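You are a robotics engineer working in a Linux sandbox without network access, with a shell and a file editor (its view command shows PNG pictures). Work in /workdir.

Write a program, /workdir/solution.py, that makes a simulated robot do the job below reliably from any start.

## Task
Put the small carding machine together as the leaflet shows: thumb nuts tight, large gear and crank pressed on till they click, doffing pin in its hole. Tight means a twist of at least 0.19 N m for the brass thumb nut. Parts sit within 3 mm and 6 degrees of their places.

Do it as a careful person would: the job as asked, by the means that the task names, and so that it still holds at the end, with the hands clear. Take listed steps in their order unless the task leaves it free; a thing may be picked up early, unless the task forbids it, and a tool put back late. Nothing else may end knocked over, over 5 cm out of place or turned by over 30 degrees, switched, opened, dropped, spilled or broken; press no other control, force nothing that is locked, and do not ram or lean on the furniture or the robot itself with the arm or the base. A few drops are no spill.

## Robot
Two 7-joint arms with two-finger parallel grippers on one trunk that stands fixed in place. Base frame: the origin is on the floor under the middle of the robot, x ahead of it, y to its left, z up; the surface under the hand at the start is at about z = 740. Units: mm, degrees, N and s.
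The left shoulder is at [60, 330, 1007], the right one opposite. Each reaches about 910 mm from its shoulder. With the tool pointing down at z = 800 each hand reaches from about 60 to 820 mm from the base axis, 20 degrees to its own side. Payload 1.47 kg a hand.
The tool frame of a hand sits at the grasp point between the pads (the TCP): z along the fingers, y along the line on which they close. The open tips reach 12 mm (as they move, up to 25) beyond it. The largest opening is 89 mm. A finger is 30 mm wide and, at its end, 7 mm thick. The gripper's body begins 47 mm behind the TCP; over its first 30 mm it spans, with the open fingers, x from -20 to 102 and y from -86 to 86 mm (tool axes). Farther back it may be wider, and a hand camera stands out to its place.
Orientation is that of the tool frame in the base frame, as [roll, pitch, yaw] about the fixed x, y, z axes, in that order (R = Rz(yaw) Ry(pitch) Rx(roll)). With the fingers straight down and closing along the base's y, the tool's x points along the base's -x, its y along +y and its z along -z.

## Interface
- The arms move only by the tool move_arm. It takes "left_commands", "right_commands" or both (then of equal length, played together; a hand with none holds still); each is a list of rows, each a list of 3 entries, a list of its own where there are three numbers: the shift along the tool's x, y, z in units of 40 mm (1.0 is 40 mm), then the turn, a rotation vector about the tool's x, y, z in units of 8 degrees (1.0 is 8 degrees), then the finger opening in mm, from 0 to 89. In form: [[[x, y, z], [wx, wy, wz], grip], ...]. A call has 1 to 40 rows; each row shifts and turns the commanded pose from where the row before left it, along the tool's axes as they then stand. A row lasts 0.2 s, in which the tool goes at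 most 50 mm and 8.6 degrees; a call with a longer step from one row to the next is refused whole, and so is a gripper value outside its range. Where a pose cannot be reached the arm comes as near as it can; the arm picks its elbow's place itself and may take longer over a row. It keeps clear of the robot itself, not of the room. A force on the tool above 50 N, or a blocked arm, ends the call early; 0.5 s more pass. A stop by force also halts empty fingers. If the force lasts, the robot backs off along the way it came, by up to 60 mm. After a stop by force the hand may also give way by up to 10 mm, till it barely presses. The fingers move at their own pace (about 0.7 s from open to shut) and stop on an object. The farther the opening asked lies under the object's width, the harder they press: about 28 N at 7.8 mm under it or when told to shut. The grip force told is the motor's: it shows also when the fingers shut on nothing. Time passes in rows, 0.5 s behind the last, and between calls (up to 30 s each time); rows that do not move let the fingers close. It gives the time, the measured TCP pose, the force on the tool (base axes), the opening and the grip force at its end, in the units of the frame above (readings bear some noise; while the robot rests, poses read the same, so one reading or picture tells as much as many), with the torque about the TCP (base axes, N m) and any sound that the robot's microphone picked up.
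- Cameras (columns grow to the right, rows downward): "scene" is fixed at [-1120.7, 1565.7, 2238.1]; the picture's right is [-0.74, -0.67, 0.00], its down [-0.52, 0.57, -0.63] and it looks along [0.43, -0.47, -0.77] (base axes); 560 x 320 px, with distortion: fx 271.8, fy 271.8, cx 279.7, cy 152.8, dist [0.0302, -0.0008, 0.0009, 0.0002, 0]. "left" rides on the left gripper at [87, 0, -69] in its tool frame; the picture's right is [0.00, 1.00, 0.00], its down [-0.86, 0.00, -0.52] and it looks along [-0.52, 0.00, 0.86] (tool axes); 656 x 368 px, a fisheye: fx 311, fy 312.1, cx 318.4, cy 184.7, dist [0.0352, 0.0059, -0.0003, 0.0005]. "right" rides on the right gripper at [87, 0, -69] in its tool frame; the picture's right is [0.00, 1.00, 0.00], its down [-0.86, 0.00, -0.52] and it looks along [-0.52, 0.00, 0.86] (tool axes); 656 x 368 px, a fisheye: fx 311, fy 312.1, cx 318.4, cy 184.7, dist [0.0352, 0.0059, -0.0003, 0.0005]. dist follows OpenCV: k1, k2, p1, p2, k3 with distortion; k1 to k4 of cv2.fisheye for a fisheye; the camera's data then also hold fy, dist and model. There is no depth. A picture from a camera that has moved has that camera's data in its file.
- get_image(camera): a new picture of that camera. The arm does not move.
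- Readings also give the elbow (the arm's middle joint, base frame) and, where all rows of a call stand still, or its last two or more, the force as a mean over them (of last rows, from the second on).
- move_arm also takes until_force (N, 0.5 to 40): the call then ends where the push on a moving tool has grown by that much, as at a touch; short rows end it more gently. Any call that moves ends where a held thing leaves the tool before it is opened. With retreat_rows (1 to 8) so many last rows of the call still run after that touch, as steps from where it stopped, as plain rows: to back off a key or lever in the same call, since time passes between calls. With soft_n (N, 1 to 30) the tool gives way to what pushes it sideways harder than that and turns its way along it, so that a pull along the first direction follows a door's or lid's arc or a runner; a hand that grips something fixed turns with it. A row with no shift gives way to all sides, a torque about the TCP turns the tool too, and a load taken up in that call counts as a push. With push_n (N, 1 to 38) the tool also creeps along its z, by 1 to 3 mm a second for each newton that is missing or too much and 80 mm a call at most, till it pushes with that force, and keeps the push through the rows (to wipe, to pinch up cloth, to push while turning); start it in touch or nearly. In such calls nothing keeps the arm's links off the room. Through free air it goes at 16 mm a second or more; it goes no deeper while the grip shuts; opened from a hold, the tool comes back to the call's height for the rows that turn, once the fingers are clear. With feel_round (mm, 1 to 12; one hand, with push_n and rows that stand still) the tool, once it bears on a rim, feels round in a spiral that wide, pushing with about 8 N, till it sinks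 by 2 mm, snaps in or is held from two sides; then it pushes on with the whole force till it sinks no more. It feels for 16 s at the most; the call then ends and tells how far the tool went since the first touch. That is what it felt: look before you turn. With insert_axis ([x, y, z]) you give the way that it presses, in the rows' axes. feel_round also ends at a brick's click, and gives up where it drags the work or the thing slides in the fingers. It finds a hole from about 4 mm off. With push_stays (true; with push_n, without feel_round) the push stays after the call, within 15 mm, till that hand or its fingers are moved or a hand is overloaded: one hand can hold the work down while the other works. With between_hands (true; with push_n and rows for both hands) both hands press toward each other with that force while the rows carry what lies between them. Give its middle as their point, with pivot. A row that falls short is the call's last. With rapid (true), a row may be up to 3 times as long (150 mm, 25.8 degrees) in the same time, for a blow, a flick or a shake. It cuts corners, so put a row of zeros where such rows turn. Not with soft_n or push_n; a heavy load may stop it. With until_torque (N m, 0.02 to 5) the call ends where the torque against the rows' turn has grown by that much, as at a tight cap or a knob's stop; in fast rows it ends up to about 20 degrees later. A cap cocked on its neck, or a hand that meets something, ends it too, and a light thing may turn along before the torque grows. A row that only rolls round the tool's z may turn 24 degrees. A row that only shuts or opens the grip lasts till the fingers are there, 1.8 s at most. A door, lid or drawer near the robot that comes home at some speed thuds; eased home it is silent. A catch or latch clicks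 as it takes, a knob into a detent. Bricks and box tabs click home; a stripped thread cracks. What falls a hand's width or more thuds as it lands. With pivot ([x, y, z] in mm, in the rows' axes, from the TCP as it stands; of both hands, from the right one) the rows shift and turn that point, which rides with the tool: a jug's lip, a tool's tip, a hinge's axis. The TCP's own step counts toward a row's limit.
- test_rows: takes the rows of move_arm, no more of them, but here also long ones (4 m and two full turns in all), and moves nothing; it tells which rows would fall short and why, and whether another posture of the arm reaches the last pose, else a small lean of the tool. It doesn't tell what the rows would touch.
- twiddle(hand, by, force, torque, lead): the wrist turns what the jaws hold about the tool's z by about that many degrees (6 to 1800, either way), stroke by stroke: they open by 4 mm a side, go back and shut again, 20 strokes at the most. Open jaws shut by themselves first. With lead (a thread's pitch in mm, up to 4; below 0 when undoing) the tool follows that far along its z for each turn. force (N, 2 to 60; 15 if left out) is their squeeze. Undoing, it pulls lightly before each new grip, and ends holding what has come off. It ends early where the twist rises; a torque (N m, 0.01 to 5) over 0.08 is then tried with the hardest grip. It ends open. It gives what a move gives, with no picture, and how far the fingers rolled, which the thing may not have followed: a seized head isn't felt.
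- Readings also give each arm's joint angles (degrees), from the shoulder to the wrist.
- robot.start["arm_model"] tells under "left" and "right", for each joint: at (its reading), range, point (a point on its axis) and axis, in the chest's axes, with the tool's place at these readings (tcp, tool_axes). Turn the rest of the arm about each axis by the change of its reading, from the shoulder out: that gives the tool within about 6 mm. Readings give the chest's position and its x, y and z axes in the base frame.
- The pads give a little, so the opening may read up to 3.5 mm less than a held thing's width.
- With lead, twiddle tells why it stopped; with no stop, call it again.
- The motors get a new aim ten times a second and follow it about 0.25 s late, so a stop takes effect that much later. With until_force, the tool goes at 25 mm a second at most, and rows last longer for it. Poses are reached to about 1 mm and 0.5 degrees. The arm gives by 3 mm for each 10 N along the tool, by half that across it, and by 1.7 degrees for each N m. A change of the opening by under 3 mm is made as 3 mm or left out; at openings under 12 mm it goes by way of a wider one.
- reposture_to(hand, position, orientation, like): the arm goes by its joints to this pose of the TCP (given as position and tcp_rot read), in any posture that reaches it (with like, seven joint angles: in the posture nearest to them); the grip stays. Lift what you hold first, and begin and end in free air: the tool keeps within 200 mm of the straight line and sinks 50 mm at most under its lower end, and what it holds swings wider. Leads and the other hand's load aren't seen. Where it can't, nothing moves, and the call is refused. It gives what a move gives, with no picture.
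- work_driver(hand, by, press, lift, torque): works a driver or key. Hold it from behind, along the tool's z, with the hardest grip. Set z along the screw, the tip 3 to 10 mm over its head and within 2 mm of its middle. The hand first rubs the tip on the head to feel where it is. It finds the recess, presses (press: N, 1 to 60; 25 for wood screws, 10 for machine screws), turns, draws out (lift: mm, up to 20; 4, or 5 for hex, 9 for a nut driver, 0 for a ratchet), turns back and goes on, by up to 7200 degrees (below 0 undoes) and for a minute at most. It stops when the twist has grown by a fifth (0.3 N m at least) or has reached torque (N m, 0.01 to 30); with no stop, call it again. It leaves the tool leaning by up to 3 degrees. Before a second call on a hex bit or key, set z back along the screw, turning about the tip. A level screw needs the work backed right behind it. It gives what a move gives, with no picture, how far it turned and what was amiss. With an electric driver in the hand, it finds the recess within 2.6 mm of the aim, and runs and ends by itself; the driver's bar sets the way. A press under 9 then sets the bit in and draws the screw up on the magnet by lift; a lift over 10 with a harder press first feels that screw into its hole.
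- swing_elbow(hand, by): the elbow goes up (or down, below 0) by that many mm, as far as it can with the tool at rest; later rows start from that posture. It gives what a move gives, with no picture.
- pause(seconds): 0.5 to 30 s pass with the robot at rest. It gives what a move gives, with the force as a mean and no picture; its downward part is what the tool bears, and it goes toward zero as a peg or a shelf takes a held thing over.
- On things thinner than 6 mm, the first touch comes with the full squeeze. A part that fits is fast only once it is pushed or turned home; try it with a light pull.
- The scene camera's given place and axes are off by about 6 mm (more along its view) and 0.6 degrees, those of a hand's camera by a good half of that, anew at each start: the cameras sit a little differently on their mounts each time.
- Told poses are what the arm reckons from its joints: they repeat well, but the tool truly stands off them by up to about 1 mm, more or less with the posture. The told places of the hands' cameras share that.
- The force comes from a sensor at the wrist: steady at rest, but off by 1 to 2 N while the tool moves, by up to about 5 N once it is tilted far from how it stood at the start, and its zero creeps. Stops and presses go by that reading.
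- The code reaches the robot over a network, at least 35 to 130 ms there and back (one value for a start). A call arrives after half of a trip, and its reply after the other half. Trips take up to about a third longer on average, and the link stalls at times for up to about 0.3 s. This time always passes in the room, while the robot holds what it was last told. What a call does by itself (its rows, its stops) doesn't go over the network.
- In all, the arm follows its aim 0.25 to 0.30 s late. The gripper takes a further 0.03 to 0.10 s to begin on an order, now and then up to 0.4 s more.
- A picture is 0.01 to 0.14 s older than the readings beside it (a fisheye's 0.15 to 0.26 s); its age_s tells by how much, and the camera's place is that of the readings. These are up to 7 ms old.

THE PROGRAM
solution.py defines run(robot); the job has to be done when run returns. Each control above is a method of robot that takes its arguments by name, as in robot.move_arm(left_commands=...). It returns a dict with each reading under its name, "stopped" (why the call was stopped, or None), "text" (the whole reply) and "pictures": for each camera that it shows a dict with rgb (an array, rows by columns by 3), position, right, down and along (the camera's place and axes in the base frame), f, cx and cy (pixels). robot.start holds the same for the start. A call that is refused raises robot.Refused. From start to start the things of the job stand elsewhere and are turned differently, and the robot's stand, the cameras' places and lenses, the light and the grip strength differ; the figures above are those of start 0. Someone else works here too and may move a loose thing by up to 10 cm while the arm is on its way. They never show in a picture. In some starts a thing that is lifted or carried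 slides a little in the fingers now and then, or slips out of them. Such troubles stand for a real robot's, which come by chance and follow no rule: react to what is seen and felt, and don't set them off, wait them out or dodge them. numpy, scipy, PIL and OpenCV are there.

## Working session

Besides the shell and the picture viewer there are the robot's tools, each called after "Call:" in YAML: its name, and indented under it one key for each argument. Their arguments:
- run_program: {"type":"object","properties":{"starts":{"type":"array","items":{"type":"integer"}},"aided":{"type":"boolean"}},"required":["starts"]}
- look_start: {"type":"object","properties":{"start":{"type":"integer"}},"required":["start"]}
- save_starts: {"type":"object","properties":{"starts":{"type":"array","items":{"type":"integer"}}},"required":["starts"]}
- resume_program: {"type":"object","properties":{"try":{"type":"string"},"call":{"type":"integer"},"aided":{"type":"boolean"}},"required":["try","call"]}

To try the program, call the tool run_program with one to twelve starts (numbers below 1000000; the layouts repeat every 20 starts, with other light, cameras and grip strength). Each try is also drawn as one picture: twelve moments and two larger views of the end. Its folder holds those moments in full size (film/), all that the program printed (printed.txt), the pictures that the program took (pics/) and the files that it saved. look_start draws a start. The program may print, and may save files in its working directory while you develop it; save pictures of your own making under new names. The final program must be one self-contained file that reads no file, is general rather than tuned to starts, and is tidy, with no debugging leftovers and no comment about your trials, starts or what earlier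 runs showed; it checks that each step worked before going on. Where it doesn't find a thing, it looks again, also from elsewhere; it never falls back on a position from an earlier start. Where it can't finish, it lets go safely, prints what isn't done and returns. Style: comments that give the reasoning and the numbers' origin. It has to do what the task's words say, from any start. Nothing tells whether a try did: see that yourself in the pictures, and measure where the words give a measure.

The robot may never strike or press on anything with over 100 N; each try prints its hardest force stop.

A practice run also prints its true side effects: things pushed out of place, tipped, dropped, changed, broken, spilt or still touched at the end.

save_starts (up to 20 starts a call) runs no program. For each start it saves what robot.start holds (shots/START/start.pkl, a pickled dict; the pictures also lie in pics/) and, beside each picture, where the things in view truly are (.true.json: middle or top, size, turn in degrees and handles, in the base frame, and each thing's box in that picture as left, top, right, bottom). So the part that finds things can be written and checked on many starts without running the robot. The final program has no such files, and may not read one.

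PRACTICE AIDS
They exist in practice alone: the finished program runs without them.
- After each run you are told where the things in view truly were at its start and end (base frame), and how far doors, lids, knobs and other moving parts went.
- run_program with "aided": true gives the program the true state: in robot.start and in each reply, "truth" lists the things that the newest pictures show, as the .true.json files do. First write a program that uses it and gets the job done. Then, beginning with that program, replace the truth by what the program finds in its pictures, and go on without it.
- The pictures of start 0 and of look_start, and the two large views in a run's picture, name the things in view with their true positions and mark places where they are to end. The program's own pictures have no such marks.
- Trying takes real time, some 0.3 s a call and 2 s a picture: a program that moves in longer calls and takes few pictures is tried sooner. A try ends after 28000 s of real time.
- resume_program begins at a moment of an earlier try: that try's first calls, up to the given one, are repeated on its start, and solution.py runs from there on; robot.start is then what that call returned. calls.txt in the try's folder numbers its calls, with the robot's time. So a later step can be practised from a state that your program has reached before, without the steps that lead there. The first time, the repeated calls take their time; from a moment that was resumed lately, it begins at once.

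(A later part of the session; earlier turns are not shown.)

```bash
cd /workdir && cat src/70_job*
```

```text
# ----------------------------------------------------------------------------
# The job.
# ----------------------------------------------------------------------------

ATTEMPTS = 14  # for each step, counting the moves that only lay a part anew
REPEATS = 3  # of one and the same trouble
SEATED = 2.0  # mm short of its seat at which a part counts as home; the task allows 3
CLICK_TRAVEL = 6  # the same for a part that is yet to be pressed over its catch
TIGHT = 0.25  # N m: a third over what the task asks, and within what the fingers' friction gives
# Offsets along the frame's x and y at which a part that meets an edge is tried again: across the
# walls while it is still high, and all round once it is low enough for its grooves or studs.
LOW = 14
HIGH_HOPS = np.array([(0, y) for y in (1.5, -1.5, 3, -3, 4.5, -4.5)])
LOW_HOPS = np.array([(r * np.cos(a), r * np.sin(a)) for r, n in ((1.1, 6), (2.1, 10)) for a in np.arange(n) * 2 * np.pi / n])


class Assembler(Inspector):
    placed = None  # the part that is in its seat but not yet checked, and the move that brought it
    bracing = False

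    def close_on(self, arm, thing, grasp):
        """From the standoff, go gently to a grasp and close the fingers on the thing."""
        T = thing.T @ grasp.T
        self.failed.append((arm, T))
        thing.upset = True
        arm.go(T @ shift(0, 0, -22), 12)
        if arm.creep(T, 5, 4) and gap(arm.T, T)[0] > 2:
            raise Trouble(f"the fingers met something on their way to the {thing.kind.name}")
        # The pads centre the thing between them; along them, it stays where it lay.
        x, _, z = (inverse(arm.T) @ T)[:3, 3]
        arm.jaws(0)
        if not -3.5 - grasp.give * grasp.width < arm.width - grasp.width < 3 or arm.width < 1:
            raise Trouble(f"the fingers did not close on the {thing.kind.name}")
        self.failed.pop()
        arm.held, arm.grasp, arm.origin, arm.way_out = thing, grasp, arm.T, Z
        arm.hold = shift(x, 0, z) @ inverse(grasp.T if grasp.square is None else grasp.square)

    def let_go(self, arm):
        arm.held = None
        arm.jaws(release_width(arm.grasp))
        arm.back_off(-STANDOFF * arm.T[:3, 2])

    def together(self, paths, **options):
        """Move hands at once, each through its poses; gives the reason if they were stopped."""
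        rows = {f"{arm.side}_commands": arm.rows_through(poses) for arm, poses in paths.items()}
        reply = self.robot.move_arm(**rows, **options)
        for arm in paths:
            arm.read(reply)
        return reply["stopped"]

    def carry_frame(self, places, force):
        """Both hands make the frame's own moves from wherever they are, so they don't work against each other."""
        for first in range(0, len(places) - 1, 40):
            start, *rest = places[first:first + 41]
            stopped = self.together({arm: [F @ inverse(start) @ arm.T for F in rest] for arm in self.arms}, until_force=force)
            if stopped:
                raise Trouble(f"the frame did not get through: {stopped}")

    def lower_frame(self):
        flat = standing(*self.frame.T[:2, 3], TABLE, heading(self.frame.T[:3, 0]))
        drops = {arm: (arm.T - flat @ inverse(arm.hold))[2, 3] + 1.5 for arm in self.arms if arm.held}
        self.together({arm: [moved(arm.T, -Z * drop * k / 10) for k in range(1, 11)] for arm, drop in drops.items()},
                      until_force=18)
        for arm in drops:
            self.let_go(arm)
        self.move_frame(flat)

    def place_frame(self):
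        """Bring the frame to where it is built on. It weighs 18 N, which is more than one hand may carry."""
        def stands_at(goal):
            return np.less(gap(goal, self.frame.T), (15, 6)).all() and self.frame.T[2, 3] < TABLE + 1.5

        self.sight_frame(self.frame_known_to or self.arms[0])
        goal = self.frame_place()
        if stands_at(goal):
            return True
        path, pair = self.plan_carry(goal)
        for arm in self.arms:
            self.park(arm)
        for arm, grasp in zip(self.arms, pair):
            arm.grip = grasp.width + FRAME_SPARE
            self.visit(arm, self.frame.T @ grasp.T @ shift(0, 0, -60))
            self.check_frame(arm.look())
        self.frame_known_to, start = None, self.frame.T
        for arm, grasp in zip(self.arms, pair):
            self.close_on(arm, self.frame, grasp)
        self.carry_frame([between(start, path[0], k / 8) for k in range(9)], 25)
        self.carry_frame(path, 18)
        self.lower_frame()
        self.sight_frame(self.arms[0])
        return stands_at(goal)

    def check_frame(self, picture):
        """In place, half of its edges or more are borne out; chance does so for a third."""
        others = self.others(self.frame)
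        if picture.shows_enough(self.frame, others) and agreement(FRAME, self.frame.T, [picture], others, 2.5) < 0.36:
            self.frame_known_to = None
            raise Trouble("the frame is not where it was")

    def choose(self, seat):
        """The loose part that is easiest to bring to this seat, and the arm for it."""
        if not self.loose(seat.name):
            self.survey_again(KINDS[seat.name])
        if not self.loose(seat.name):
            raise Trouble(f"no {seat.name} was found")
        plans = {thing: self.plan_direct(thing, seat) for thing in self.loose(seat.name)}
        thing = min(plans, key=lambda thing: plans[thing][1] - 5 * thing.worth)
        move, cost = plans[thing]
        return thing, move.arm if cost < REGRASP_COST + 3 else self.arms[int(thing.middle[1] < 0)]

    def fetch(self, seat):
        """Pick up a part for this seat; gives the move that it is held for."""
        thing, arm = self.choose(seat)
        for _ in range(3):
            self.sight_frame(arm)
            pictures = self.examine(arm, thing)
            if not pictures:
                self.things.remove(thing)
                raise Trouble(f"the {seat.name} is gone")
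            move = self.plan_next(thing, seat)[0] or self.plan_rescue(thing)
            if move is None:
                raise Trouble(f"no way was found to grip the {seat.name}")
            if move.arm is arm:
                break
            arm = move.arm
        else:
            self.sight_frame(arm)
            pictures = []
        before = thing.T
        arm.grip = move.opening
        self.visit(arm, thing.T @ move.grasp.T @ shift(0, 0, -STANDOFF))
        picture = arm.look()
        others = self.others(thing)
        # From this close a mm makes 2.5 pixels; a part that is gone leaves a worth of about 0.15.
        if (not self.refit(thing, pictures + [picture]) or thing.kind.deviation(thing.T, before)[0] > 4
                or picture.shows_enough(thing, others) and worth(thing.kind, thing.T, [picture], others, 2.5) < 0.25):
            raise Trouble(f"the {seat.name} is not where it was")
        unladen = arm.force[2]
        self.close_on(arm, thing, move.grasp)
        if arm.creep(moved(arm.T, 35 * Z), 15, 5):
            arm.check_grip()
            raise Trouble(f"the {seat.name} is stuck")
        arm.load, arm.snapped = np.clip(unladen - arm.force[2], 0, 5), False
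        return move

    def check_hold(self, arm):
        """Look how the part sits in the fingers; gives the picture. It can turn about the closing line and
        slide along the pads as well, but the more a fit has of that, the more clearly better it has to be."""
        thing, picture = arm.held, arm.look()
        pivot = arm.T @ shift(0, 0, finger_tip(arm.width) - 5)
        fits = [fit(thing.shape, thing.T, [picture], np.array([slide, 0.2, slide, 0.2, swivel, 0.2]), pivot,
                    searches=int(swivel > 1)) for slide, swivel in ((0.5, 0.4), (0.5, 6), (3, 5))]
        scores = [agreement(thing.shape, T, [picture], within=2) for T in fits]
        if max(scores) < 0.42:
            raise Trouble(f"the {thing.kind.name} has shifted in the fingers")
        thing.T = fits[np.argmax(np.subtract(scores, (0, 0.06, 0.12)))]
        arm.hold = inverse(arm.T) @ thing.T
        picture.blinds.append(Thing(thing.shape, thing.T))
        return picture

    def lay_down(self, move):
        arm, thing, T = move.arm, move.arm.held, move.goal @ move.grasp.put
        self.visit(arm, moved(T, 35 * Z))
        arm.creep(moved(T, -5 * Z), 3 + arm.load)
        self.let_go(arm)
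        thing.T = move.goal

    def put_back(self, arm):
        """The part may have swung round in the fingers, so all the way is gone by feel."""
        arm.creep(moved(arm.T, 40 * arm.way_out), 15, 5)
        arm.check_grip()
        arm.way_out, goal = Z, arm.origin
        self.visit(arm, moved(goal, Z * max(35, (arm.T - goal)[2, 3])), by_feel=True)
        arm.creep(moved(goal, -10 * Z), 4 + arm.load, 5)
        arm.check_grip()
        self.let_go(arm)

    def brace(self, seat):
        """Set the left fingers against the far wall, as nearly in line with the push as there is room.
        Without any, the frame's own weight has to hold it."""
        def further(option):
            T, opening, touching = option
            return (self.strain(left, T) + tightness(self.hand_room(left, T, opening, self.things))
                    + tightness(self.hand_room(left, touching, opening, self.others(self.frame)) + 2))

        left, F = self.arms[0], self.frame.T
        option, _ = cheapest([
            (abs(aside) / 15 + (99 - y) / 4 + abs(opening - 50) / 20 + (z > 90),
             (F @ down(seat.T[0, 3] + aside, y, z, yaw), opening, F @ down(seat.T[0, 3] + aside, 85, z, yaw)))
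            for aside in (0, -15, 15, -40, 40, -65, 65) for y in (99, 91) for z in (88.5, 102)
            for opening in (50, 35, 75, 15) for yaw in (90, -90)], further)
        if option:
            T, left.grip, _ = option
            self.visit(left, moved(T, 30 * Z))
            self.bracing = True
            if left.creep(T, 4, 4) or not left.creep(moved(T, -20 * F[:3, 1]), 3, 1.5):
                raise Trouble("the frame is not where it was")

    def unbrace(self):
        """The left arm gives under the push, so the frame may have slid by some mm."""
        left, self.frame_known_to = self.arms[0], None
        if self.bracing:
            self.bracing = False
            left.back_off(6 * self.frame.T[:3, 1])
            left.creep(moved(left.T, 60 * Z), 10, 5)
            self.park(left)

    def feel_in(self, arm, seat):
        way, start = self.frame.T[:3, :3] @ seat.way, arm.T
        arm.play(arm.still(3), push_n=seat.push, feel_round=3, insert_axis=(-way @ arm.T[:3, :3]).tolist())
        # The frame slides only under some 10 N.
        if np.linalg.norm(np.cross((arm.T - start)[:3, 3], way)) > 2.5 and seat.push >= 10:
            self.frame_known_to = None

    def insert(self, seat, move):
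        """Bring the held part to its seat, as far as it is to be brought in the fingers."""
        arm = move.arm
        local, lead = inverse(self.frame.T) @ move.goal, seat.lead - seat.stop
        way = self.frame.T[:3, :3] @ seat.way
        home = CLICK_TRAVEL if seat.name in CLICKING else SEATED

        def tool(out, x=0, y=0):
            return moved(self.frame.T @ shift(x, y) @ local, way * out) @ inverse(arm.hold)

        def short():
            return (arm.T - tool(0))[:3, 3] @ way

        def press(*hop):
            """Till a part is low, nothing should take its weight."""
            if short() < LOW + 6 or not arm.creep(tool(LOW - 2, *hop), 3.5, 2):
                arm.creep(tool(-1.5, *hop), 4 + arm.load * way[2], 2)

        def hop_about(hops, low, high):
            """Gives the hop that was tried last, if any."""
            last = np.zeros(2)
            for hop in hops:
                if low < short() < high:
                    arm.go(tool(short() + 3, *hop), 1.5)
                    press(*hop)
                    last = hop
            return last

        self.visit(arm, tool(lead + HOVER))
        arm.way_out = way
        for _ in range(2):
            self.check_frame(self.check_hold(arm))
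            if not self.allows(arm.posture(tool(0)), 1) or self.hand_room(
                    arm, tool(0), release_width(arm.grasp), self.others(arm.held)) < -3:
                raise Trouble(f"the {seat.name} has shifted in the fingers")
            arm.go(tool(lead + 6), 6)
            press()
            if not seat.push:
                hop_about(LOW_HOPS + hop_about(HIGH_HOPS, LOW, lead + 4), SEATED, min(LOW, lead + 4))
            elif SEATED < short() < lead + 4 or seat.name in CLICKING:
                touched = short()
                self.feel_in(arm, seat)
                if home < short() < touched - 2 and not arm.empty:  # it has found its hole, but sticks in it
                    self.feel_in(arm, seat._replace(push=seat.push + 6))
            arm.check_grip()
            if short() <= home:
                if seat.name == "pan":  # drawn against the end board, its front can't stay on the lip there
                    arm.creep(tool(0, -2), 3, 1)
                arm.held.seat, self.placed = pose(-seat.way * seat.stop) @ local, (arm.held, move)
                return
            arm.back_off(way * (lead + HOVER - short()))
            if self.frame_known_to is None:
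                break
        raise Trouble(f"the {seat.name} did not go in")

    def tighten(self, arm):
        """The thread's pitch is 1 mm, a nut takes some six turns, and a call's 20 strokes make over two."""
        arm.held = None
        for _ in range(4):
            stopped = arm.read(arm.robot.twiddle(hand=arm.side, by=1800, lead=1.0, torque=TIGHT))
            arm.grip = arm.width
            if stopped:
                break
        arm.back_off(-STANDOFF * arm.T[:3, 2])
        return "torque asked" in (stopped or "")

    def press_home(self, arm, thing):
        """The pads' friction may not carry the whole push, so press on the hub's end with the shut fingers.
        A push fit takes up to 35 N."""
        axis, face = thing.T[:3, 2], apply(thing.T, (0, 0, thing.shape.holes[:, 3].max()))
        arm.jaws(0)
        edge = apply(arm.T, (15 * np.sign(-axis @ arm.T[:3, 0]), 0, finger_tip(0)))
        T = moved(arm.T, face - edge)
        arm.go(moved(T, 10 * axis), 6)
        arm.creep(moved(T, -15 * axis), 4, 2)
        arm.play(arm.still(8), push_n=38)
        if not arm.snapped:
            arm.back_off(10 * axis)
            arm.creep(moved(arm.T, -45 * axis), 40, 1.5)
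        arm.back_off(45 * axis)

    def fasten(self, seat):
        """Finish with the part that the fingers hold in its seat."""
        thing, (arm, *_) = self.placed
        if seat.name == "nut":
            thing.fast = self.tighten(arm)
            return
        self.let_go(arm)
        if seat.name in CLICKING and not arm.snapped:
            self.press_home(arm, thing)
        thing.fast = arm.snapped or seat.name not in CLICKING
        if seat.way[1]:
            self.unbrace()

    def take_hold_again(self, seat):
        thing, move = self.placed
        if seat.way[1]:
            self.brace(seat)
        move.arm.grip = release_width(move.grasp) + 2
        self.visit(move.arm, thing.T @ move.grasp.T @ shift(0, 0, -STANDOFF))
        self.close_on(move.arm, thing, move.grasp)
        if seat.push:
            self.feel_in(move.arm, seat)

    def inspect(self, seat):
        """Look at the placed part; tells whether it is home and fast. It was felt to be in its seat, so a
        fit elsewhere has to be clearly better. A part that is not even on its way in is a loose thing again."""
        thing, (arm, *_) = self.placed
        self.sight_frame(arm)
        kind, others, way = thing.kind, self.others(thing), self.frame.T[:3, :3] @ seat.way
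        thing.T = self.frame.T @ thing.seat
        pictures = self.views(arm, thing.middle, CLOSE_HEIGHT + 0.5 * kind.shape.radius + 20, (-35, 35), thing)
        if seat.name == "crank":  # it swings with the drum
            thing.T = fit(CRANK, thing.T, pictures, np.array([0, 0, 0, 0, 0, 12]), thing.T, others)
            thing.seat = inverse(self.frame.T) @ thing.T
        near = fit(kind.shape, thing.T, pictures, np.array([0.7, 0.7, 0.5, 0.5, 0.5, 0.5]), others=others, searches=0)
        far = settle(kind, thing.T, pictures, others)
        worths = [worth(kind, T, pictures, others) for T in (near, far)]
        found = far if worths[1] > worths[0] + 0.08 else near
        out = (apply(found, kind.shape.middle) - thing.middle) @ way
        in_line = max(worths) > 0.15 and np.less(kind.deviation(found, moved(thing.T, out * way)), (4.5, 8)).all()
        if in_line and out < 2.5 and thing.fast:
            self.placed = None
            return True
        if in_line and seat.push:
            thing.T = moved(thing.T, max(out, 0) * way)
            return False
        thing.T, thing.seat, self.placed = found, None, None
        raise Trouble(f"the {seat.name} does not sit right")

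    def build(self, seat):
        """One try at a step; tells whether it is done."""
        if self.placed is None:
            move = self.fetch(seat)
            if not move.grasp.final:
                self.lay_down(move)
                return False
            if seat.way[1]:
                self.brace(seat)
            self.insert(seat, move)
        elif self.inspect(seat):
            return True
        else:
            self.take_hold_again(seat)
        self.fasten(seat)
        return self.inspect(seat)

    def recover(self):
        """Put back what the hands still hold, draw them clear, and look for what has slipped out."""
        self.unbrace()
        slipped = []
        for arm in self.arms:
            if arm.held and (arm.empty or arm.held.seat is not None):
                slipped += [(arm, arm.held)] * (arm.held is not self.frame and arm.held.seat is None)
                arm.held = None
        if any(arm.held is self.frame for arm in self.arms):
            self.lower_frame()
        for arm in self.arms:
            if arm.held:
                self.put_back(arm)
            elif self.travel_room(arm, arm.T) < TRAVEL_ROOM:
                arm.jaws(max(arm.grip, arm.width + 6, 12))
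                arm.creep(arm.T @ shift(0, 0, -STANDOFF), 10, 5)
        for arm, thing in slipped:
            thing.T = standing(*thing.middle[:2], TABLE) @ thing.kind.rests[0]
            if not self.look_round(arm, thing):
                self.things.remove(thing)

    def attempt(self, step):
        """Try a step till it is done."""
        troubles, troubled = collections.Counter(), False
        for _ in range(ATTEMPTS):
            try:
                if troubled:
                    self.recover()
                troubled = False
                if step():
                    return
            except (Trouble, self.robot.Refused) as trouble:
                troubles[str(trouble)] += 1
                if troubles[str(trouble)] == REPEATS:
                    raise
                print(f"Trying again, as {trouble}.")
                troubled = True
        raise Trouble("it was tried too often")


def run(robot):
    job = Assembler(robot)
    steps = [("frame", job.place_frame)] + [(seat.name, functools.partial(job.build, seat)) for seat in SEATS]
    try:
        job.survey()
        while steps:
            job.attempt(steps[0][1])
            steps.pop(0)
        print("The carding machine is put together.")
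    except (Trouble, robot.Refused) as trouble:
        print(f"Stopped, as {trouble}. Not done: {', '.join(name for name, _ in steps)}.")
    with contextlib.suppress(Trouble, robot.Refused):
        job.recover()
    for arm in job.arms:
        with contextlib.suppress(Trouble, robot.Refused):
            job.park(arm)
```

```bash
cd /workdir && cat src/60_bench*
```

```text
# ----------------------------------------------------------------------------
# The bench: what stands where, and planning round it. Costs are in points; one
# point is about as bad as tilting a grasp by 15 degrees.
# ----------------------------------------------------------------------------

NEVER = np.inf
STANDOFF = 45  # from here a grasp is approached with the force watched
HOVER = 25  # a part is looked at this far before it can touch its seat
TRAVEL_ROOM = 15
SAG = 0.13  # of a held thing's length: 5 degrees, and the teeth of drum and roller, which their shapes leave out
STEEPEST = 72  # degrees of the tool from upright; beyond, the hand meets the table
JOINT_LIMITS = np.array([165, 108, 180, 176, 115, 165, 166])  # at least 5 degrees inside the arm's ranges
JOINT_EASE = np.array([120, 80, 180, 150, 80, 125, 100])  # beyond these the arm starts to swing its elbow

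CELL = 2.5  # of the table's plan
REGRASP_COST = 5
FRAME_LIFT = 24  # over the trays' rims, which are 12.5 high
FRAME_SPARE = 18  # by which the jaws are wider than the frame's bars as they near them
FOOTPRINT = np.array([(x, y, 0) for x in np.linspace(-160, 160, 33) for y in np.linspace(-70, 70, 15)
                      if abs(x) == 160 or abs(y) == 70])  # the frame's outline

Move = collections.namedtuple("Move", "arm grasp opening goal")


def cheapest(options, further):
    """Of (cost, option) pairs, the option that is cheapest with its further cost added, and that total."""
    best, least = None, NEVER
    for cost, option in sorted(options, key=lambda pair: pair[0]):
        if cost >= least:
            break
        cost += further(option)
        if cost < least:
            best, least = option, cost
    return best, least


def tightness(room):
    return NEVER if room < 0.5 else 0.7 * max(0, 5 - room)


def release_width(grasp):
    """Clear of the part, and not under the 12 mm that the jaws can go to directly."""
    return max(grasp.width + 6, 12)


def layings(kind, rest, choice):
    """Those of a choice of grasps with which a thing can be laid in a rest. The hand stays as upright as
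    the thing's lean allows, and where a finger would touch the table first, the thing falls the last bit."""
    found = []
    for grasp in choice:
        held = grasp.T if grasp.square is None else grasp.square
        options = rest @ np.array(kind.twins) @ held
        T = options[np.argmin(tilt_of(options).round())]
        on_rim = not kind.period and rest is not kind.flat_rests[0]
        lean = np.clip(tilt_of(T) - 30, 0, 0 if on_rim else kind.lean)
        T = pose(T[:3, 3], turn(unit(np.cross(T[:3, 2], -Z)), lean)[:3, :3] @ T[:3, :3]) if lean else T
        if tilt_of(T) < STEEPEST:
            lowest = apply(T @ inverse(held), kind.shape.skin)[:, 2].min()
            fall = max(lowest + 2 - apply(T, hand_shape(round(release_width(grasp))).corners)[:, 2].min(), 0)
            if fall < 14:
                found.append(grasp._replace(cost=grasp.cost + tilt_of(T) / 30 + lean / 15 + fall / 4,
                                            final=False, put=inverse(rest) @ moved(T, (fall - lowest) * Z)))
    return found


@functools.cache
def usual_layings(kind, number):
    return layings(kind, kind.flat_rests[number], GRASPS[kind.name])


class Bench:
    def __init__(self, robot):
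        self.robot, self.arms = robot, [Arm(robot, "left"), Arm(robot, "right")]
        self.things, self.trays, self.frame, self.room = [], [], None, None
        self.frame_known_to = None  # the arm that has looked at it since it last moved
        self.failed = []  # (arm, tool pose) of grasps that came to nothing

    def others(self, *left_out):
        return [thing for thing in self.things if thing not in left_out]

    def loose(self, name):
        return [thing for thing in self.things if thing.kind.name == name and thing.seat is None]

    def move_frame(self, T):
        self.frame.T = T
        for thing in self.things:
            if thing.seat is not None:
                thing.T = T @ thing.seat

    def allows(self, posture, lax=0):
        """Whether an arm can take a posture, or each of an array of them. Plans keep well inside its limits, so
        that the moves can be lax about them. Wrist and elbow stand out by about 60 and 120 mm. With the wrist
        nearly straight, or turned far, the arm may flip it over."""
        joints, elbow, wrist, reach = posture
        limits = JOINT_LIMITS + np.array([(0,) * 7, (3, 5, 0, 2, 25, 5, 6), (NEVER,) * 7])[lax]
        return ((reach > 165) & (reach < UPPER_ARM + FOREARM - (3 if lax else 7))
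                & (np.abs(joints) < limits).all(-1) & (joints[..., 5] > (16, 11, 0)[lax])
                & ((self.room.space(wrist) > 70) & (elbow[..., 1] > self.room.low[1] + 145) | bool(lax)))

    def strain(self, arm, T):
        """The cost of the arm's posture at a pose, or at an array of them."""
        joints, _, _, reach = posture = arm.posture(T)
        across = np.maximum(-arm.outward * T[..., 1, 3] - 80, 0)  # into the other arm's half of the table
        cost = np.maximum(np.abs(joints) - JOINT_EASE, 0).sum(-1) + np.maximum(reach - 600, 0) + across
        return np.where(self.allows(posture), cost / 20, NEVER)

    def space(self, shape, T, obstacles, enough):
        corners = apply(T, shape.corners if len(shape.boxes) else shape.skin[::7])
        room = min(enough, corners[:, 2].min() - TABLE, self.room.space(corners).min() - 8)
        return room if room < -3 else clearance(shape, T, obstacles, room)

    def hand_room(self, arm, T, opening, obstacles, enough=5):
        hands = [Thing(hand_shape(89), other.T) for other in self.arms if other is not arm]
        return self.space(hand_shape(round(opening)), T, obstacles + hands, enough)

    def travel_room(self, arm, T):
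        """The room for the hand, with what it holds, at T. A held thing may sag, and the hand nods on its way."""
        obstacles = self.others(arm.held)
        room = min(self.hand_room(arm, T, width, obstacles, TRAVEL_ROOM)
                   for width in {round(arm.width), round(arm.width if arm.held else arm.grip)})
        if not arm.held:
            return room
        sag = SAG * np.linalg.norm(apply(arm.hold, arm.held.shape.corners), axis=1).max()
        return min(room, self.space(arm.held.shape, T @ arm.hold, obstacles, TRAVEL_ROOM + sag) - sag)

    def route(self, arm, goal):
        """Waypoints to the goal, and whether the way is tight. It goes straight if there is room, else over
        the top, and no higher than needed, as what slips should not fall far. The last 70 mm of a descent
        are straight down. From under an overhang, the hand gets out along its fingers or away from the frame."""
        def raised(T, z):
            inward = unit((arm.shoulder - T[:3, 3]) * (1, 1, 0))
            poses = [moved(T, Z * (z - T[2, 3]) + back * inward) for back in (0, 30, 60, 100, -40, 160, 240)]
            return next((P for P in poses if self.strain(arm, P) < NEVER), poses[0])

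        def fits(T, tight):
            """Away from its ends, a free way gains its full room."""
            away = [np.linalg.norm((T - end)[:2, 3]) + gap(T, end)[1] for end in (arm.T, goal)]
            needed = min(*rooms, -1 if min(away) < 20 else NEVER) if tight else (rooms + 0.2 * np.array(away)).min()
            return self.travel_room(arm, T) >= min(needed, TRAVEL_ROOM - 1)

        def escapes(T):
            across = self.frame.T[:3, 1]
            return T, T @ shift(0, 0, -70), moved(T, 50 * across * np.sign((T - self.frame.T)[:3, 3] @ across))

        rooms = np.array([self.travel_room(arm, T) - 1.5 for T in (arm.T, goal)])
        for tight, *ends in itertools.product((False, True), escapes(arm.T), escapes(goal)):
            low, high = min(ends[0][2, 3], ends[1][2, 3] + 70), max(T[2, 3] for T in ends)
            for z in [*np.arange(low, high - 15, 50), *high + np.array([0, 30, 60, 100, 150, 210, 280])]:
                via = [ends[0], *[raised(T, z) for T in ends if T[2, 3] < z - 3], ends[1]]
                via = [T for T in via if T is not arm.T and T is not goal]
                poses = [T for A, B in zip([arm.T, *via], [*via, goal]) for T in arm.path(A, B, 15, 8)]
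                if self.allows(arm.posture(np.array(poses)), 1 + tight).all() and all(fits(T, tight) for T in poses):
                    return [*via, goal], tight
        raise Trouble(f"no way for the {arm.side} arm")

    def viewpoint(self, arm, point, yaw, height, thing=None, eyes=()):
        """A pose with the tool about so high over a point and the camera looking at it along yaw. If a thing
        is to be seen there, it should be in view, and from another side than from the eyes so far."""
        def blindness(T):
            if thing is None:
                return 0
            camera = T @ arm.mount
            points = apply(thing.T, thing.shape.skin[::1 + len(thing.shape.skin) // 30])
            x, y, z = apply(inverse(camera), points).T
            seen = (np.abs(x) < z) & (np.abs(y) < 0.55 * z)
            for other in Thing(hand_shape(round(arm.grip), whole=False), T), *self.others(thing, *self.trays):
                seen &= ~other.shape.hides(apply(inverse(other.T), points), apply(inverse(other.T), camera[:3, 3]))
            return 12 * (1 - seen.mean()) + sum(max(80 - np.linalg.norm(camera[:3, 3] - eye), 0) / 8 for eye in eyes)

        inward = unit((arm.shoulder - point) * (1, 1, 0))
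        options = [(up / 40 + abs(back) / 30 + abs(turned) / 15, down(*point + back * inward + Z * (height + up), yaw + turned))
                   for up in (0, 30, 60, 100, 150) for back in (0, 40, 80, 130, 200, -40, -80)
                   for turned in (0, -20, 20, -45, 45, -70, 70, -100, 100)]
        T, _ = cheapest(options, lambda T: self.strain(arm, T) + (blindness(T) if self.travel_room(arm, T) >= TRAVEL_ROOM else NEVER))
        if T is None:
            raise Trouble(f"the {arm.side} arm finds no place to look from")
        return T

    def plan(self, thing, choice, goals, way, lead, leeway=0):
        """The cheapest move that takes a thing by one of a choice of grasps to one of the goals, which it
        nears by lead from the direction way; and its cost."""
        arms, obstacles = self.arms, self.others(thing)
        choice = [grasp for grasp in choice if tilt_of(thing.T @ grasp.T) < STEEPEST]
        if not choice or not goals:
            return None, NEVER
        picks = thing.T @ np.array([grasp.T for grasp in choice])
        puts = np.array(goals)[:, None] @ np.array([grasp.put for grasp in choice])
        costs = np.array([grasp.cost for grasp in choice]) + (tilt_of(picks) + tilt_of(puts) - tilt_of(puts).min(0)) / 30
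        costs = np.array([
            costs + self.bad_luck(arm, picks)
            + np.maximum(self.strain(arm, picks), self.strain(arm, picks @ shift(0, 0, -STANDOFF)))
            + np.maximum(self.strain(arm, puts), self.strain(arm, moved(puts, way * (lead + HOVER)))) for arm in arms])

        known = {}

        def room_cost(arm, opening, poses):
            """Round things have many grasps that come to the same poses of the hand, so these are remembered."""
            key = arm, opening, (np.round(poses, 2) + 0).tobytes()
            if key not in known:
                costs = (tightness(self.hand_room(arm, T, opening, obstacles) + leeway) for T in poses)
                known[key] = NEVER if (first := next(costs)) == NEVER else max(first, *costs)
            return known[key]

        @functools.cache
        def pick_cost(arm, k):
            """The cost of the room round a grasp, and the best opening: 6 mm a side to spare, or else 3."""
            options = [(NEVER, 0)]
            for opening, cost in (choice[k].width + 12, 0), (choice[k].width + 6, 1):
                if clearance(hand_shape(round(opening)), picks[k], [thing], 1) > 0.5:
                    poses = [picks[k] @ shift(0, 0, -back) for back in (0, 20, STANDOFF)]
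                    options.append((cost + room_cost(arm, opening, poses), opening))
            return min(options)

        def further(option):
            a, g, k = option
            T, cost = puts[g, k], pick_cost(arms[a], k)[0]
            return cost if cost == NEVER else cost + room_cost(
                arms[a], release_width(choice[k]), [T, moved(T, way * lead / 2), T @ shift(0, 0, -20)])

        best, cost = cheapest(zip(costs[costs < NEVER], np.argwhere(costs < NEVER)), further)
        if best is None:
            return None, NEVER
        a, g, k = best
        return Move(arms[a], choice[k], pick_cost(arms[a], k)[1], goals[g]), cost

    def bad_luck(self, arm, picks):
        """The cost of grasps that are much like ones that came to nothing."""
        return sum(4 * ((np.linalg.norm((picks - T)[:, :3, 3], axis=1) < 8) & (dot(picks[:, :3, 0], T[:3, 0]) > 0.94))
                   for who, T in self.failed if who is arm)

    def plan_direct(self, thing, seat):
        """The move that takes a thing to its seat in one grasp, and its cost."""
        F = self.frame.T
        goals = [F @ pose(seat.way * seat.stop) @ seat.T @ twin for twin in thing.kind.twins]
        choice = [grasp._replace(put=grasp.T) for grasp in GRASPS[seat.name] if grasp.final]
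        return self.plan(thing, choice, goals, F[:3, :3] @ seat.way, seat.lead - seat.stop)

    def plan_next(self, thing, seat, stages=2):
        """The next move that gets a thing nearer to its seat, and the cost of all the way there. Where it
        can't well be taken straight there, it is laid on a free place first: the usual way up if that can
        be done, else any way from which it can."""
        best, least = self.plan_direct(thing, seat)
        usual = angle_between(thing.T[2, :3], thing.kind.flat_rests[0][2, :3]) < 10
        for number, rest in enumerate(thing.kind.flat_rests[:None if stages > 1 else stages]):
            if least < (REGRASP_COST + 3 if number == 0 else NEVER):
                break
            goals = self.free_places(thing, rest)
            for _ in range(6):
                move, cost = self.plan(thing, usual_layings(thing.kind, number), goals, Z, 10)
                if move is None or cost + REGRASP_COST >= least:
                    break
                origin, thing.T = thing.T, move.goal
                cost += REGRASP_COST + self.plan_next(thing, seat, int(stages > 1 and (number > 0 or not usual)))[1]
                thing.T = origin
                if cost < least:
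                    best, least = move, cost
                goals = [T for T in goals if np.greater(thing.kind.deviation(T, move.goal), (10, 40)).any()]
        return best, least

    def plan_rescue(self, thing):
        """Where the usual grasps lead nowhere, any pinch will do to bring the thing into the open: best the
        usual way up, at worst as it lies. The plan's relief sorts out most of the many pinches quickly.
        The hand's shape is on the safe side, so at a pinch it may seem to touch by 2 mm."""
        kind, (tools, widths, costs) = thing.kind, pinches(thing)
        tops, cells = self.relief(self.others(thing))
        tops = ndimage.grey_erosion(ndimage.grey_closing(tops, 3), 3)
        for width in set(widths.round()):
            these = np.flatnonzero(widths.round() == width)
            corners = apply_each(tools[these], hand_shape(int(width) + 6).corners)
            costs[these[(corners[..., 2] < tops[cells(corners)] - 2).any(1)]] = NEVER
        left = np.flatnonzero(costs < NEVER)
        costs[left] += np.minimum(*(self.strain(arm, tools[left]) + self.bad_luck(arm, tools[left]) for arm in self.arms))
        rooms = {}
        for k in np.argsort(costs)[:min(np.isfinite(costs).sum(), 4000)]:
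            hand = hand_shape(round(widths[k] + 6))
            if (room := self.space(hand, tools[k], self.others(thing), 1)) > -2 and clearance(hand, tools[k], [thing], 1) > 0.5:
                rooms[k] = room
            if len(rooms) == 600:
                break
        for leeway, rest in itertools.product((0, 2.5), [*kind.flat_rests, kind.grounded(pose(axes=thing.T[:3, :3]))]):
            choice = [Grasp(inverse(thing.T) @ tools[k], widths[k], costs[k], False, give=0.45)
                      for k in rooms if rooms[k] + leeway > 0.5][:100]
            goals = [T for T in self.free_places(thing, rest) if kind.deviation(T, thing.T)[0] > 40]
            move, _ = self.plan(thing, layings(kind, rest, choice), goals, Z, 10, leeway)
            if move:
                return move
        return None

    def relief(self, obstacles):
        """How high things stand in the cells of a plan, and a function that gives the cells of points."""
        low = self.room.low - 300
        tops = np.full(np.int32((self.room.high + 300 - low) / CELL), TABLE)

        def cells(points):
            index = np.clip(np.int32((points[..., :2] - low) / CELL), 0, np.array(tops.shape) - 1)
            return index[..., 0], index[..., 1]

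        for thing in obstacles:
            points = apply(thing.T, thing.shape.skin)
            np.maximum.at(tops, cells(points), points[:, 2])
        return tops, cells

    def distances(self, above, obstacles):
        """A function that tells how far points lie, in plan, from whatever stands higher than above."""
        tops, cells = self.relief(obstacles)
        away = cv2.distanceTransform(np.uint8(tops <= TABLE + above), cv2.DIST_L2, 5) * CELL
        return lambda points: away[cells(points)]

    def free_places(self, thing, rest):
        """Poses of a thing on free spots of the table: the nearest to it, and the nearest to the frame.
        The hand's knuckles stand out by 70 mm, so spots that are as far from tall things come first; and
        what is let go may roll, so do those well within the table's edges."""
        if thing.shape is BRUSH and rest[2, 2] > 0.5:  # it topples on its bristles, so it is laid across the rails
            return [self.frame.T @ shift(-62, 0, RAIL_TOP - 13) @ twin for twin in thing.kind.twins]
        away, tall = (self.distances(above, self.others(thing)) for above in (0, 40))
        grid = plan_grid(self.room.low, (740, self.room.high[1]), 20, TABLE).reshape(-1, 3)
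        grid = grid[(away(grid) > 36) & (self.room.inset(grid) > 55) & (self.room.space(grid) > 110)]
        centred = moved(rest, -apply(rest, thing.shape.middle) * (1, 1, 0))
        turned = np.array([turn(Z, yaw) @ centred for yaw in range(0, 360, 30)])
        points = apply_each(turned, thing.shape.skin[::1 + len(thing.shape.skin) // 60]) + grid[:, None, None]
        fits = ((away(points) > 18) & (self.room.inset(points) > 25) & (self.room.space(points) > 25)).all(-1)
        spots = []
        for centre in thing.middle, self.frame.middle:
            wanted = len(spots) + 4
            for k in np.argsort(np.linalg.norm(grid - centre, axis=1) + 8 * np.maximum(75 - tall(grid), 0)
                                + 4 * np.maximum(120 - self.room.inset(grid), 0)):
                if len(spots) < wanted and fits[k].any() and all(np.linalg.norm(grid[k] - grid[j]) > 70 for j in spots):
                    spots.append(k)
        return [moved(T, grid[k]) for k in spots for T in turned[fits[k]]]

    def frame_place(self):
        """Where the frame is best built on: gear side toward the right arm, all studs in easy reach,
        best of the left one, and room on both sides for the hands."""
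        right = self.arms[1]
        places = np.array([self.frame.T] + [standing(self.room.low[0] + x, y, TABLE, yaw) for x in range(170, 300, 10)
                                            for y in range(-120, 150, 10) for yaw in range(-5, 16, 5)])
        low, tall = (self.distances(above, self.others(self.frame)) for above in (0, 25))
        outline = apply_each(places, FOOTPRINT)
        room = np.minimum.reduce([low(outline), self.room.inset(outline) + 10, self.room.space(outline) - 25]).min(1)
        beside = apply_each(places, np.array([(x, y, 0) for x in range(-80, 121, 20) for y in (-150, -110, 95)]))
        costs = np.where(room > 12, np.maximum(35 - room, 0) / 10, NEVER) + np.maximum(35 - tall(beside).min(1), 0) / 10
        costs += np.linalg.norm((places - self.frame.T)[:, :3, 3], axis=1) / 200 + (np.arange(len(places)) > 0)
        for x, y in itertools.product(STUDS_X, SIDES):
            by_left, by_right = (self.strain(arm, places @ down(x, y, 160, 150 * arm.outward)) for arm in self.arms)
            costs += np.minimum(np.minimum(by_left, by_right + 4), 40)
        for seat in SEATS:
            if seat.way[1]:
                costs += np.minimum(self.strain(right, places @ seat.T @ GRASPS[seat.name][0].T), 20) / 4
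            elif seat.name == "drum":
                holds, picks = map(np.array, zip(*[(grasp.T, grasp.cost) for grasp in GRASPS["drum"] if grasp.final]))
                picks = picks + sum(self.strain(right, drum.T @ holds) for drum in self.loose("drum"))
                costs += np.minimum((picks + self.strain(right, (places @ seat.T)[:, None] @ holds)).min(1), 20)
        return places[np.argmin(costs)]

    def frame_paths(self, goal):
        """Ways for the frame to its goal, lifted over the trays' rims and turning either way round, each
        with its cost. The turn goes on evenly, and dynamic programming finds the shifts that keep it
        clearest of things."""
        cell, half = 10, 32
        tall = self.distances(FRAME_LIFT - 6, self.others(self.frame))
        start, yaw = self.frame.T[:3, 3], heading(self.frame.T[:3, 0])
        grid = plan_grid(start - cell * half, start + cell * (half + 0.5), cell, TABLE + FRAME_LIFT)
        stride = 0.05 * np.hypot(*np.mgrid[-1:2, -1:2])

        @functools.cache
        def crowding(yaw):
            points = grid[:, :, None] + apply(turn(Z, yaw), FOOTPRINT)
            room = np.minimum.reduce([tall(points), self.room.space(points) - 10, self.room.inset(points) + 50]).min(-1)
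            return (np.maximum(35 - room, 0) / 15) ** 2 + 10 * np.maximum(5 - room, 0)

        short = wrap(heading(goal[:3, 0]) - yaw)
        for angle in [short] + [short - 360 * np.sign(short)] * int(abs(short) > 60):
            yaws = yaw + np.r_[np.zeros(12), np.linspace(0, angle, int(abs(angle) / 4) + 2), np.full(25, angle)]
            totals = [np.full(grid.shape[:2], 1e6)]
            totals[0][half, half] = 0
            for value in yaws[1:]:
                totals.append(ndimage.grey_erosion(totals[-1], structure=-stride) + crowding(value))
            cells = [np.clip(np.int32(np.round((goal[:2, 3] - start[:2]) / cell)) + half, 0, 2 * half)]
            for total in totals[-2::-1]:
                i, j = cells[-1]
                around = np.pad(total, 1, constant_values=1e6)[i:i + 3, j:j + 3] + stride
                cells.append(cells[-1] + np.unravel_index(np.argmin(around), (3, 3)) - 1)
            states = np.array([(*grid[tuple(c)], value) for c, value in zip(cells[::-1], yaws)])
            states = states[np.r_[True, np.diff(states, axis=0).any(1)]]
            states[1:-1] = (states[:-2] + states[1:-1] + states[2:]) / 3
            yield np.array([standing(*state) for state in states]), totals[-1][tuple(cells[0])]

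    def plan_carry(self, goal):
        """The frame's path to its goal, and a grasp for each hand. Where the arms would cross on the
        way, the path ends early on a free spot, from which the frame is taken anew."""
        def strain(arm, tools):
            # A jump in the last joint's angle would be a pass through its stop.
            jump = np.abs(np.diff(arm.posture(tools).joints[:, 6])).max(initial=0) > 90
            return NEVER if jump else self.strain(arm, np.r_[tools, moved(tools[[0, -1]], 60 * Z)]).max()

        def further(option):
            path, pair = option
            left, right = (arm.limbs(path @ grasp.T) for arm, grasp in zip(self.arms, pair))
            apart = np.linalg.norm(left[:, None] - right, axis=-1).min() - 117  # the limbs' thickness
            cost = tightness(apart / 10) + sum(strain(arm, path @ grasp.T) for arm, grasp in zip(self.arms, pair))
            hands = [Thing(hand_shape(round(grasp.width + FRAME_SPARE)), grasp.T) for grasp in pair]
            return cost if cost == NEVER else cost + sum(
                tightness(min(self.space(hand.shape, F @ hand.T, self.others(self.frame), 10) - 5
                              for F in (self.frame.T, *path[::3], moved(path[-1], -FRAME_LIFT * Z)))) for hand in hands)

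        low, paths = self.distances(0, self.others(self.frame)), []
        for path, cost in self.frame_paths(goal):
            outlines = apply_each(path, FOOTPRINT)
            free = np.minimum(low(outlines), self.room.inset(outlines) + 10).min(1) > 8
            paths += [(cost + len(path) / 30, path)] + [
                (cost + 40 + gap(path[k], goal)[1] / 10, path[:k + 1]) for k in range(len(path) // 4, len(path) - 1) if free[k]]
        best, _ = cheapest([(cost, (path, pair)) for cost, path in paths if cost < 100
                            for pair in FRAME_GRASPS + [pair[::-1] for pair in FRAME_GRASPS]], further)
        if best is None:
            raise Trouble("no way was found to turn the frame")
        return best
```

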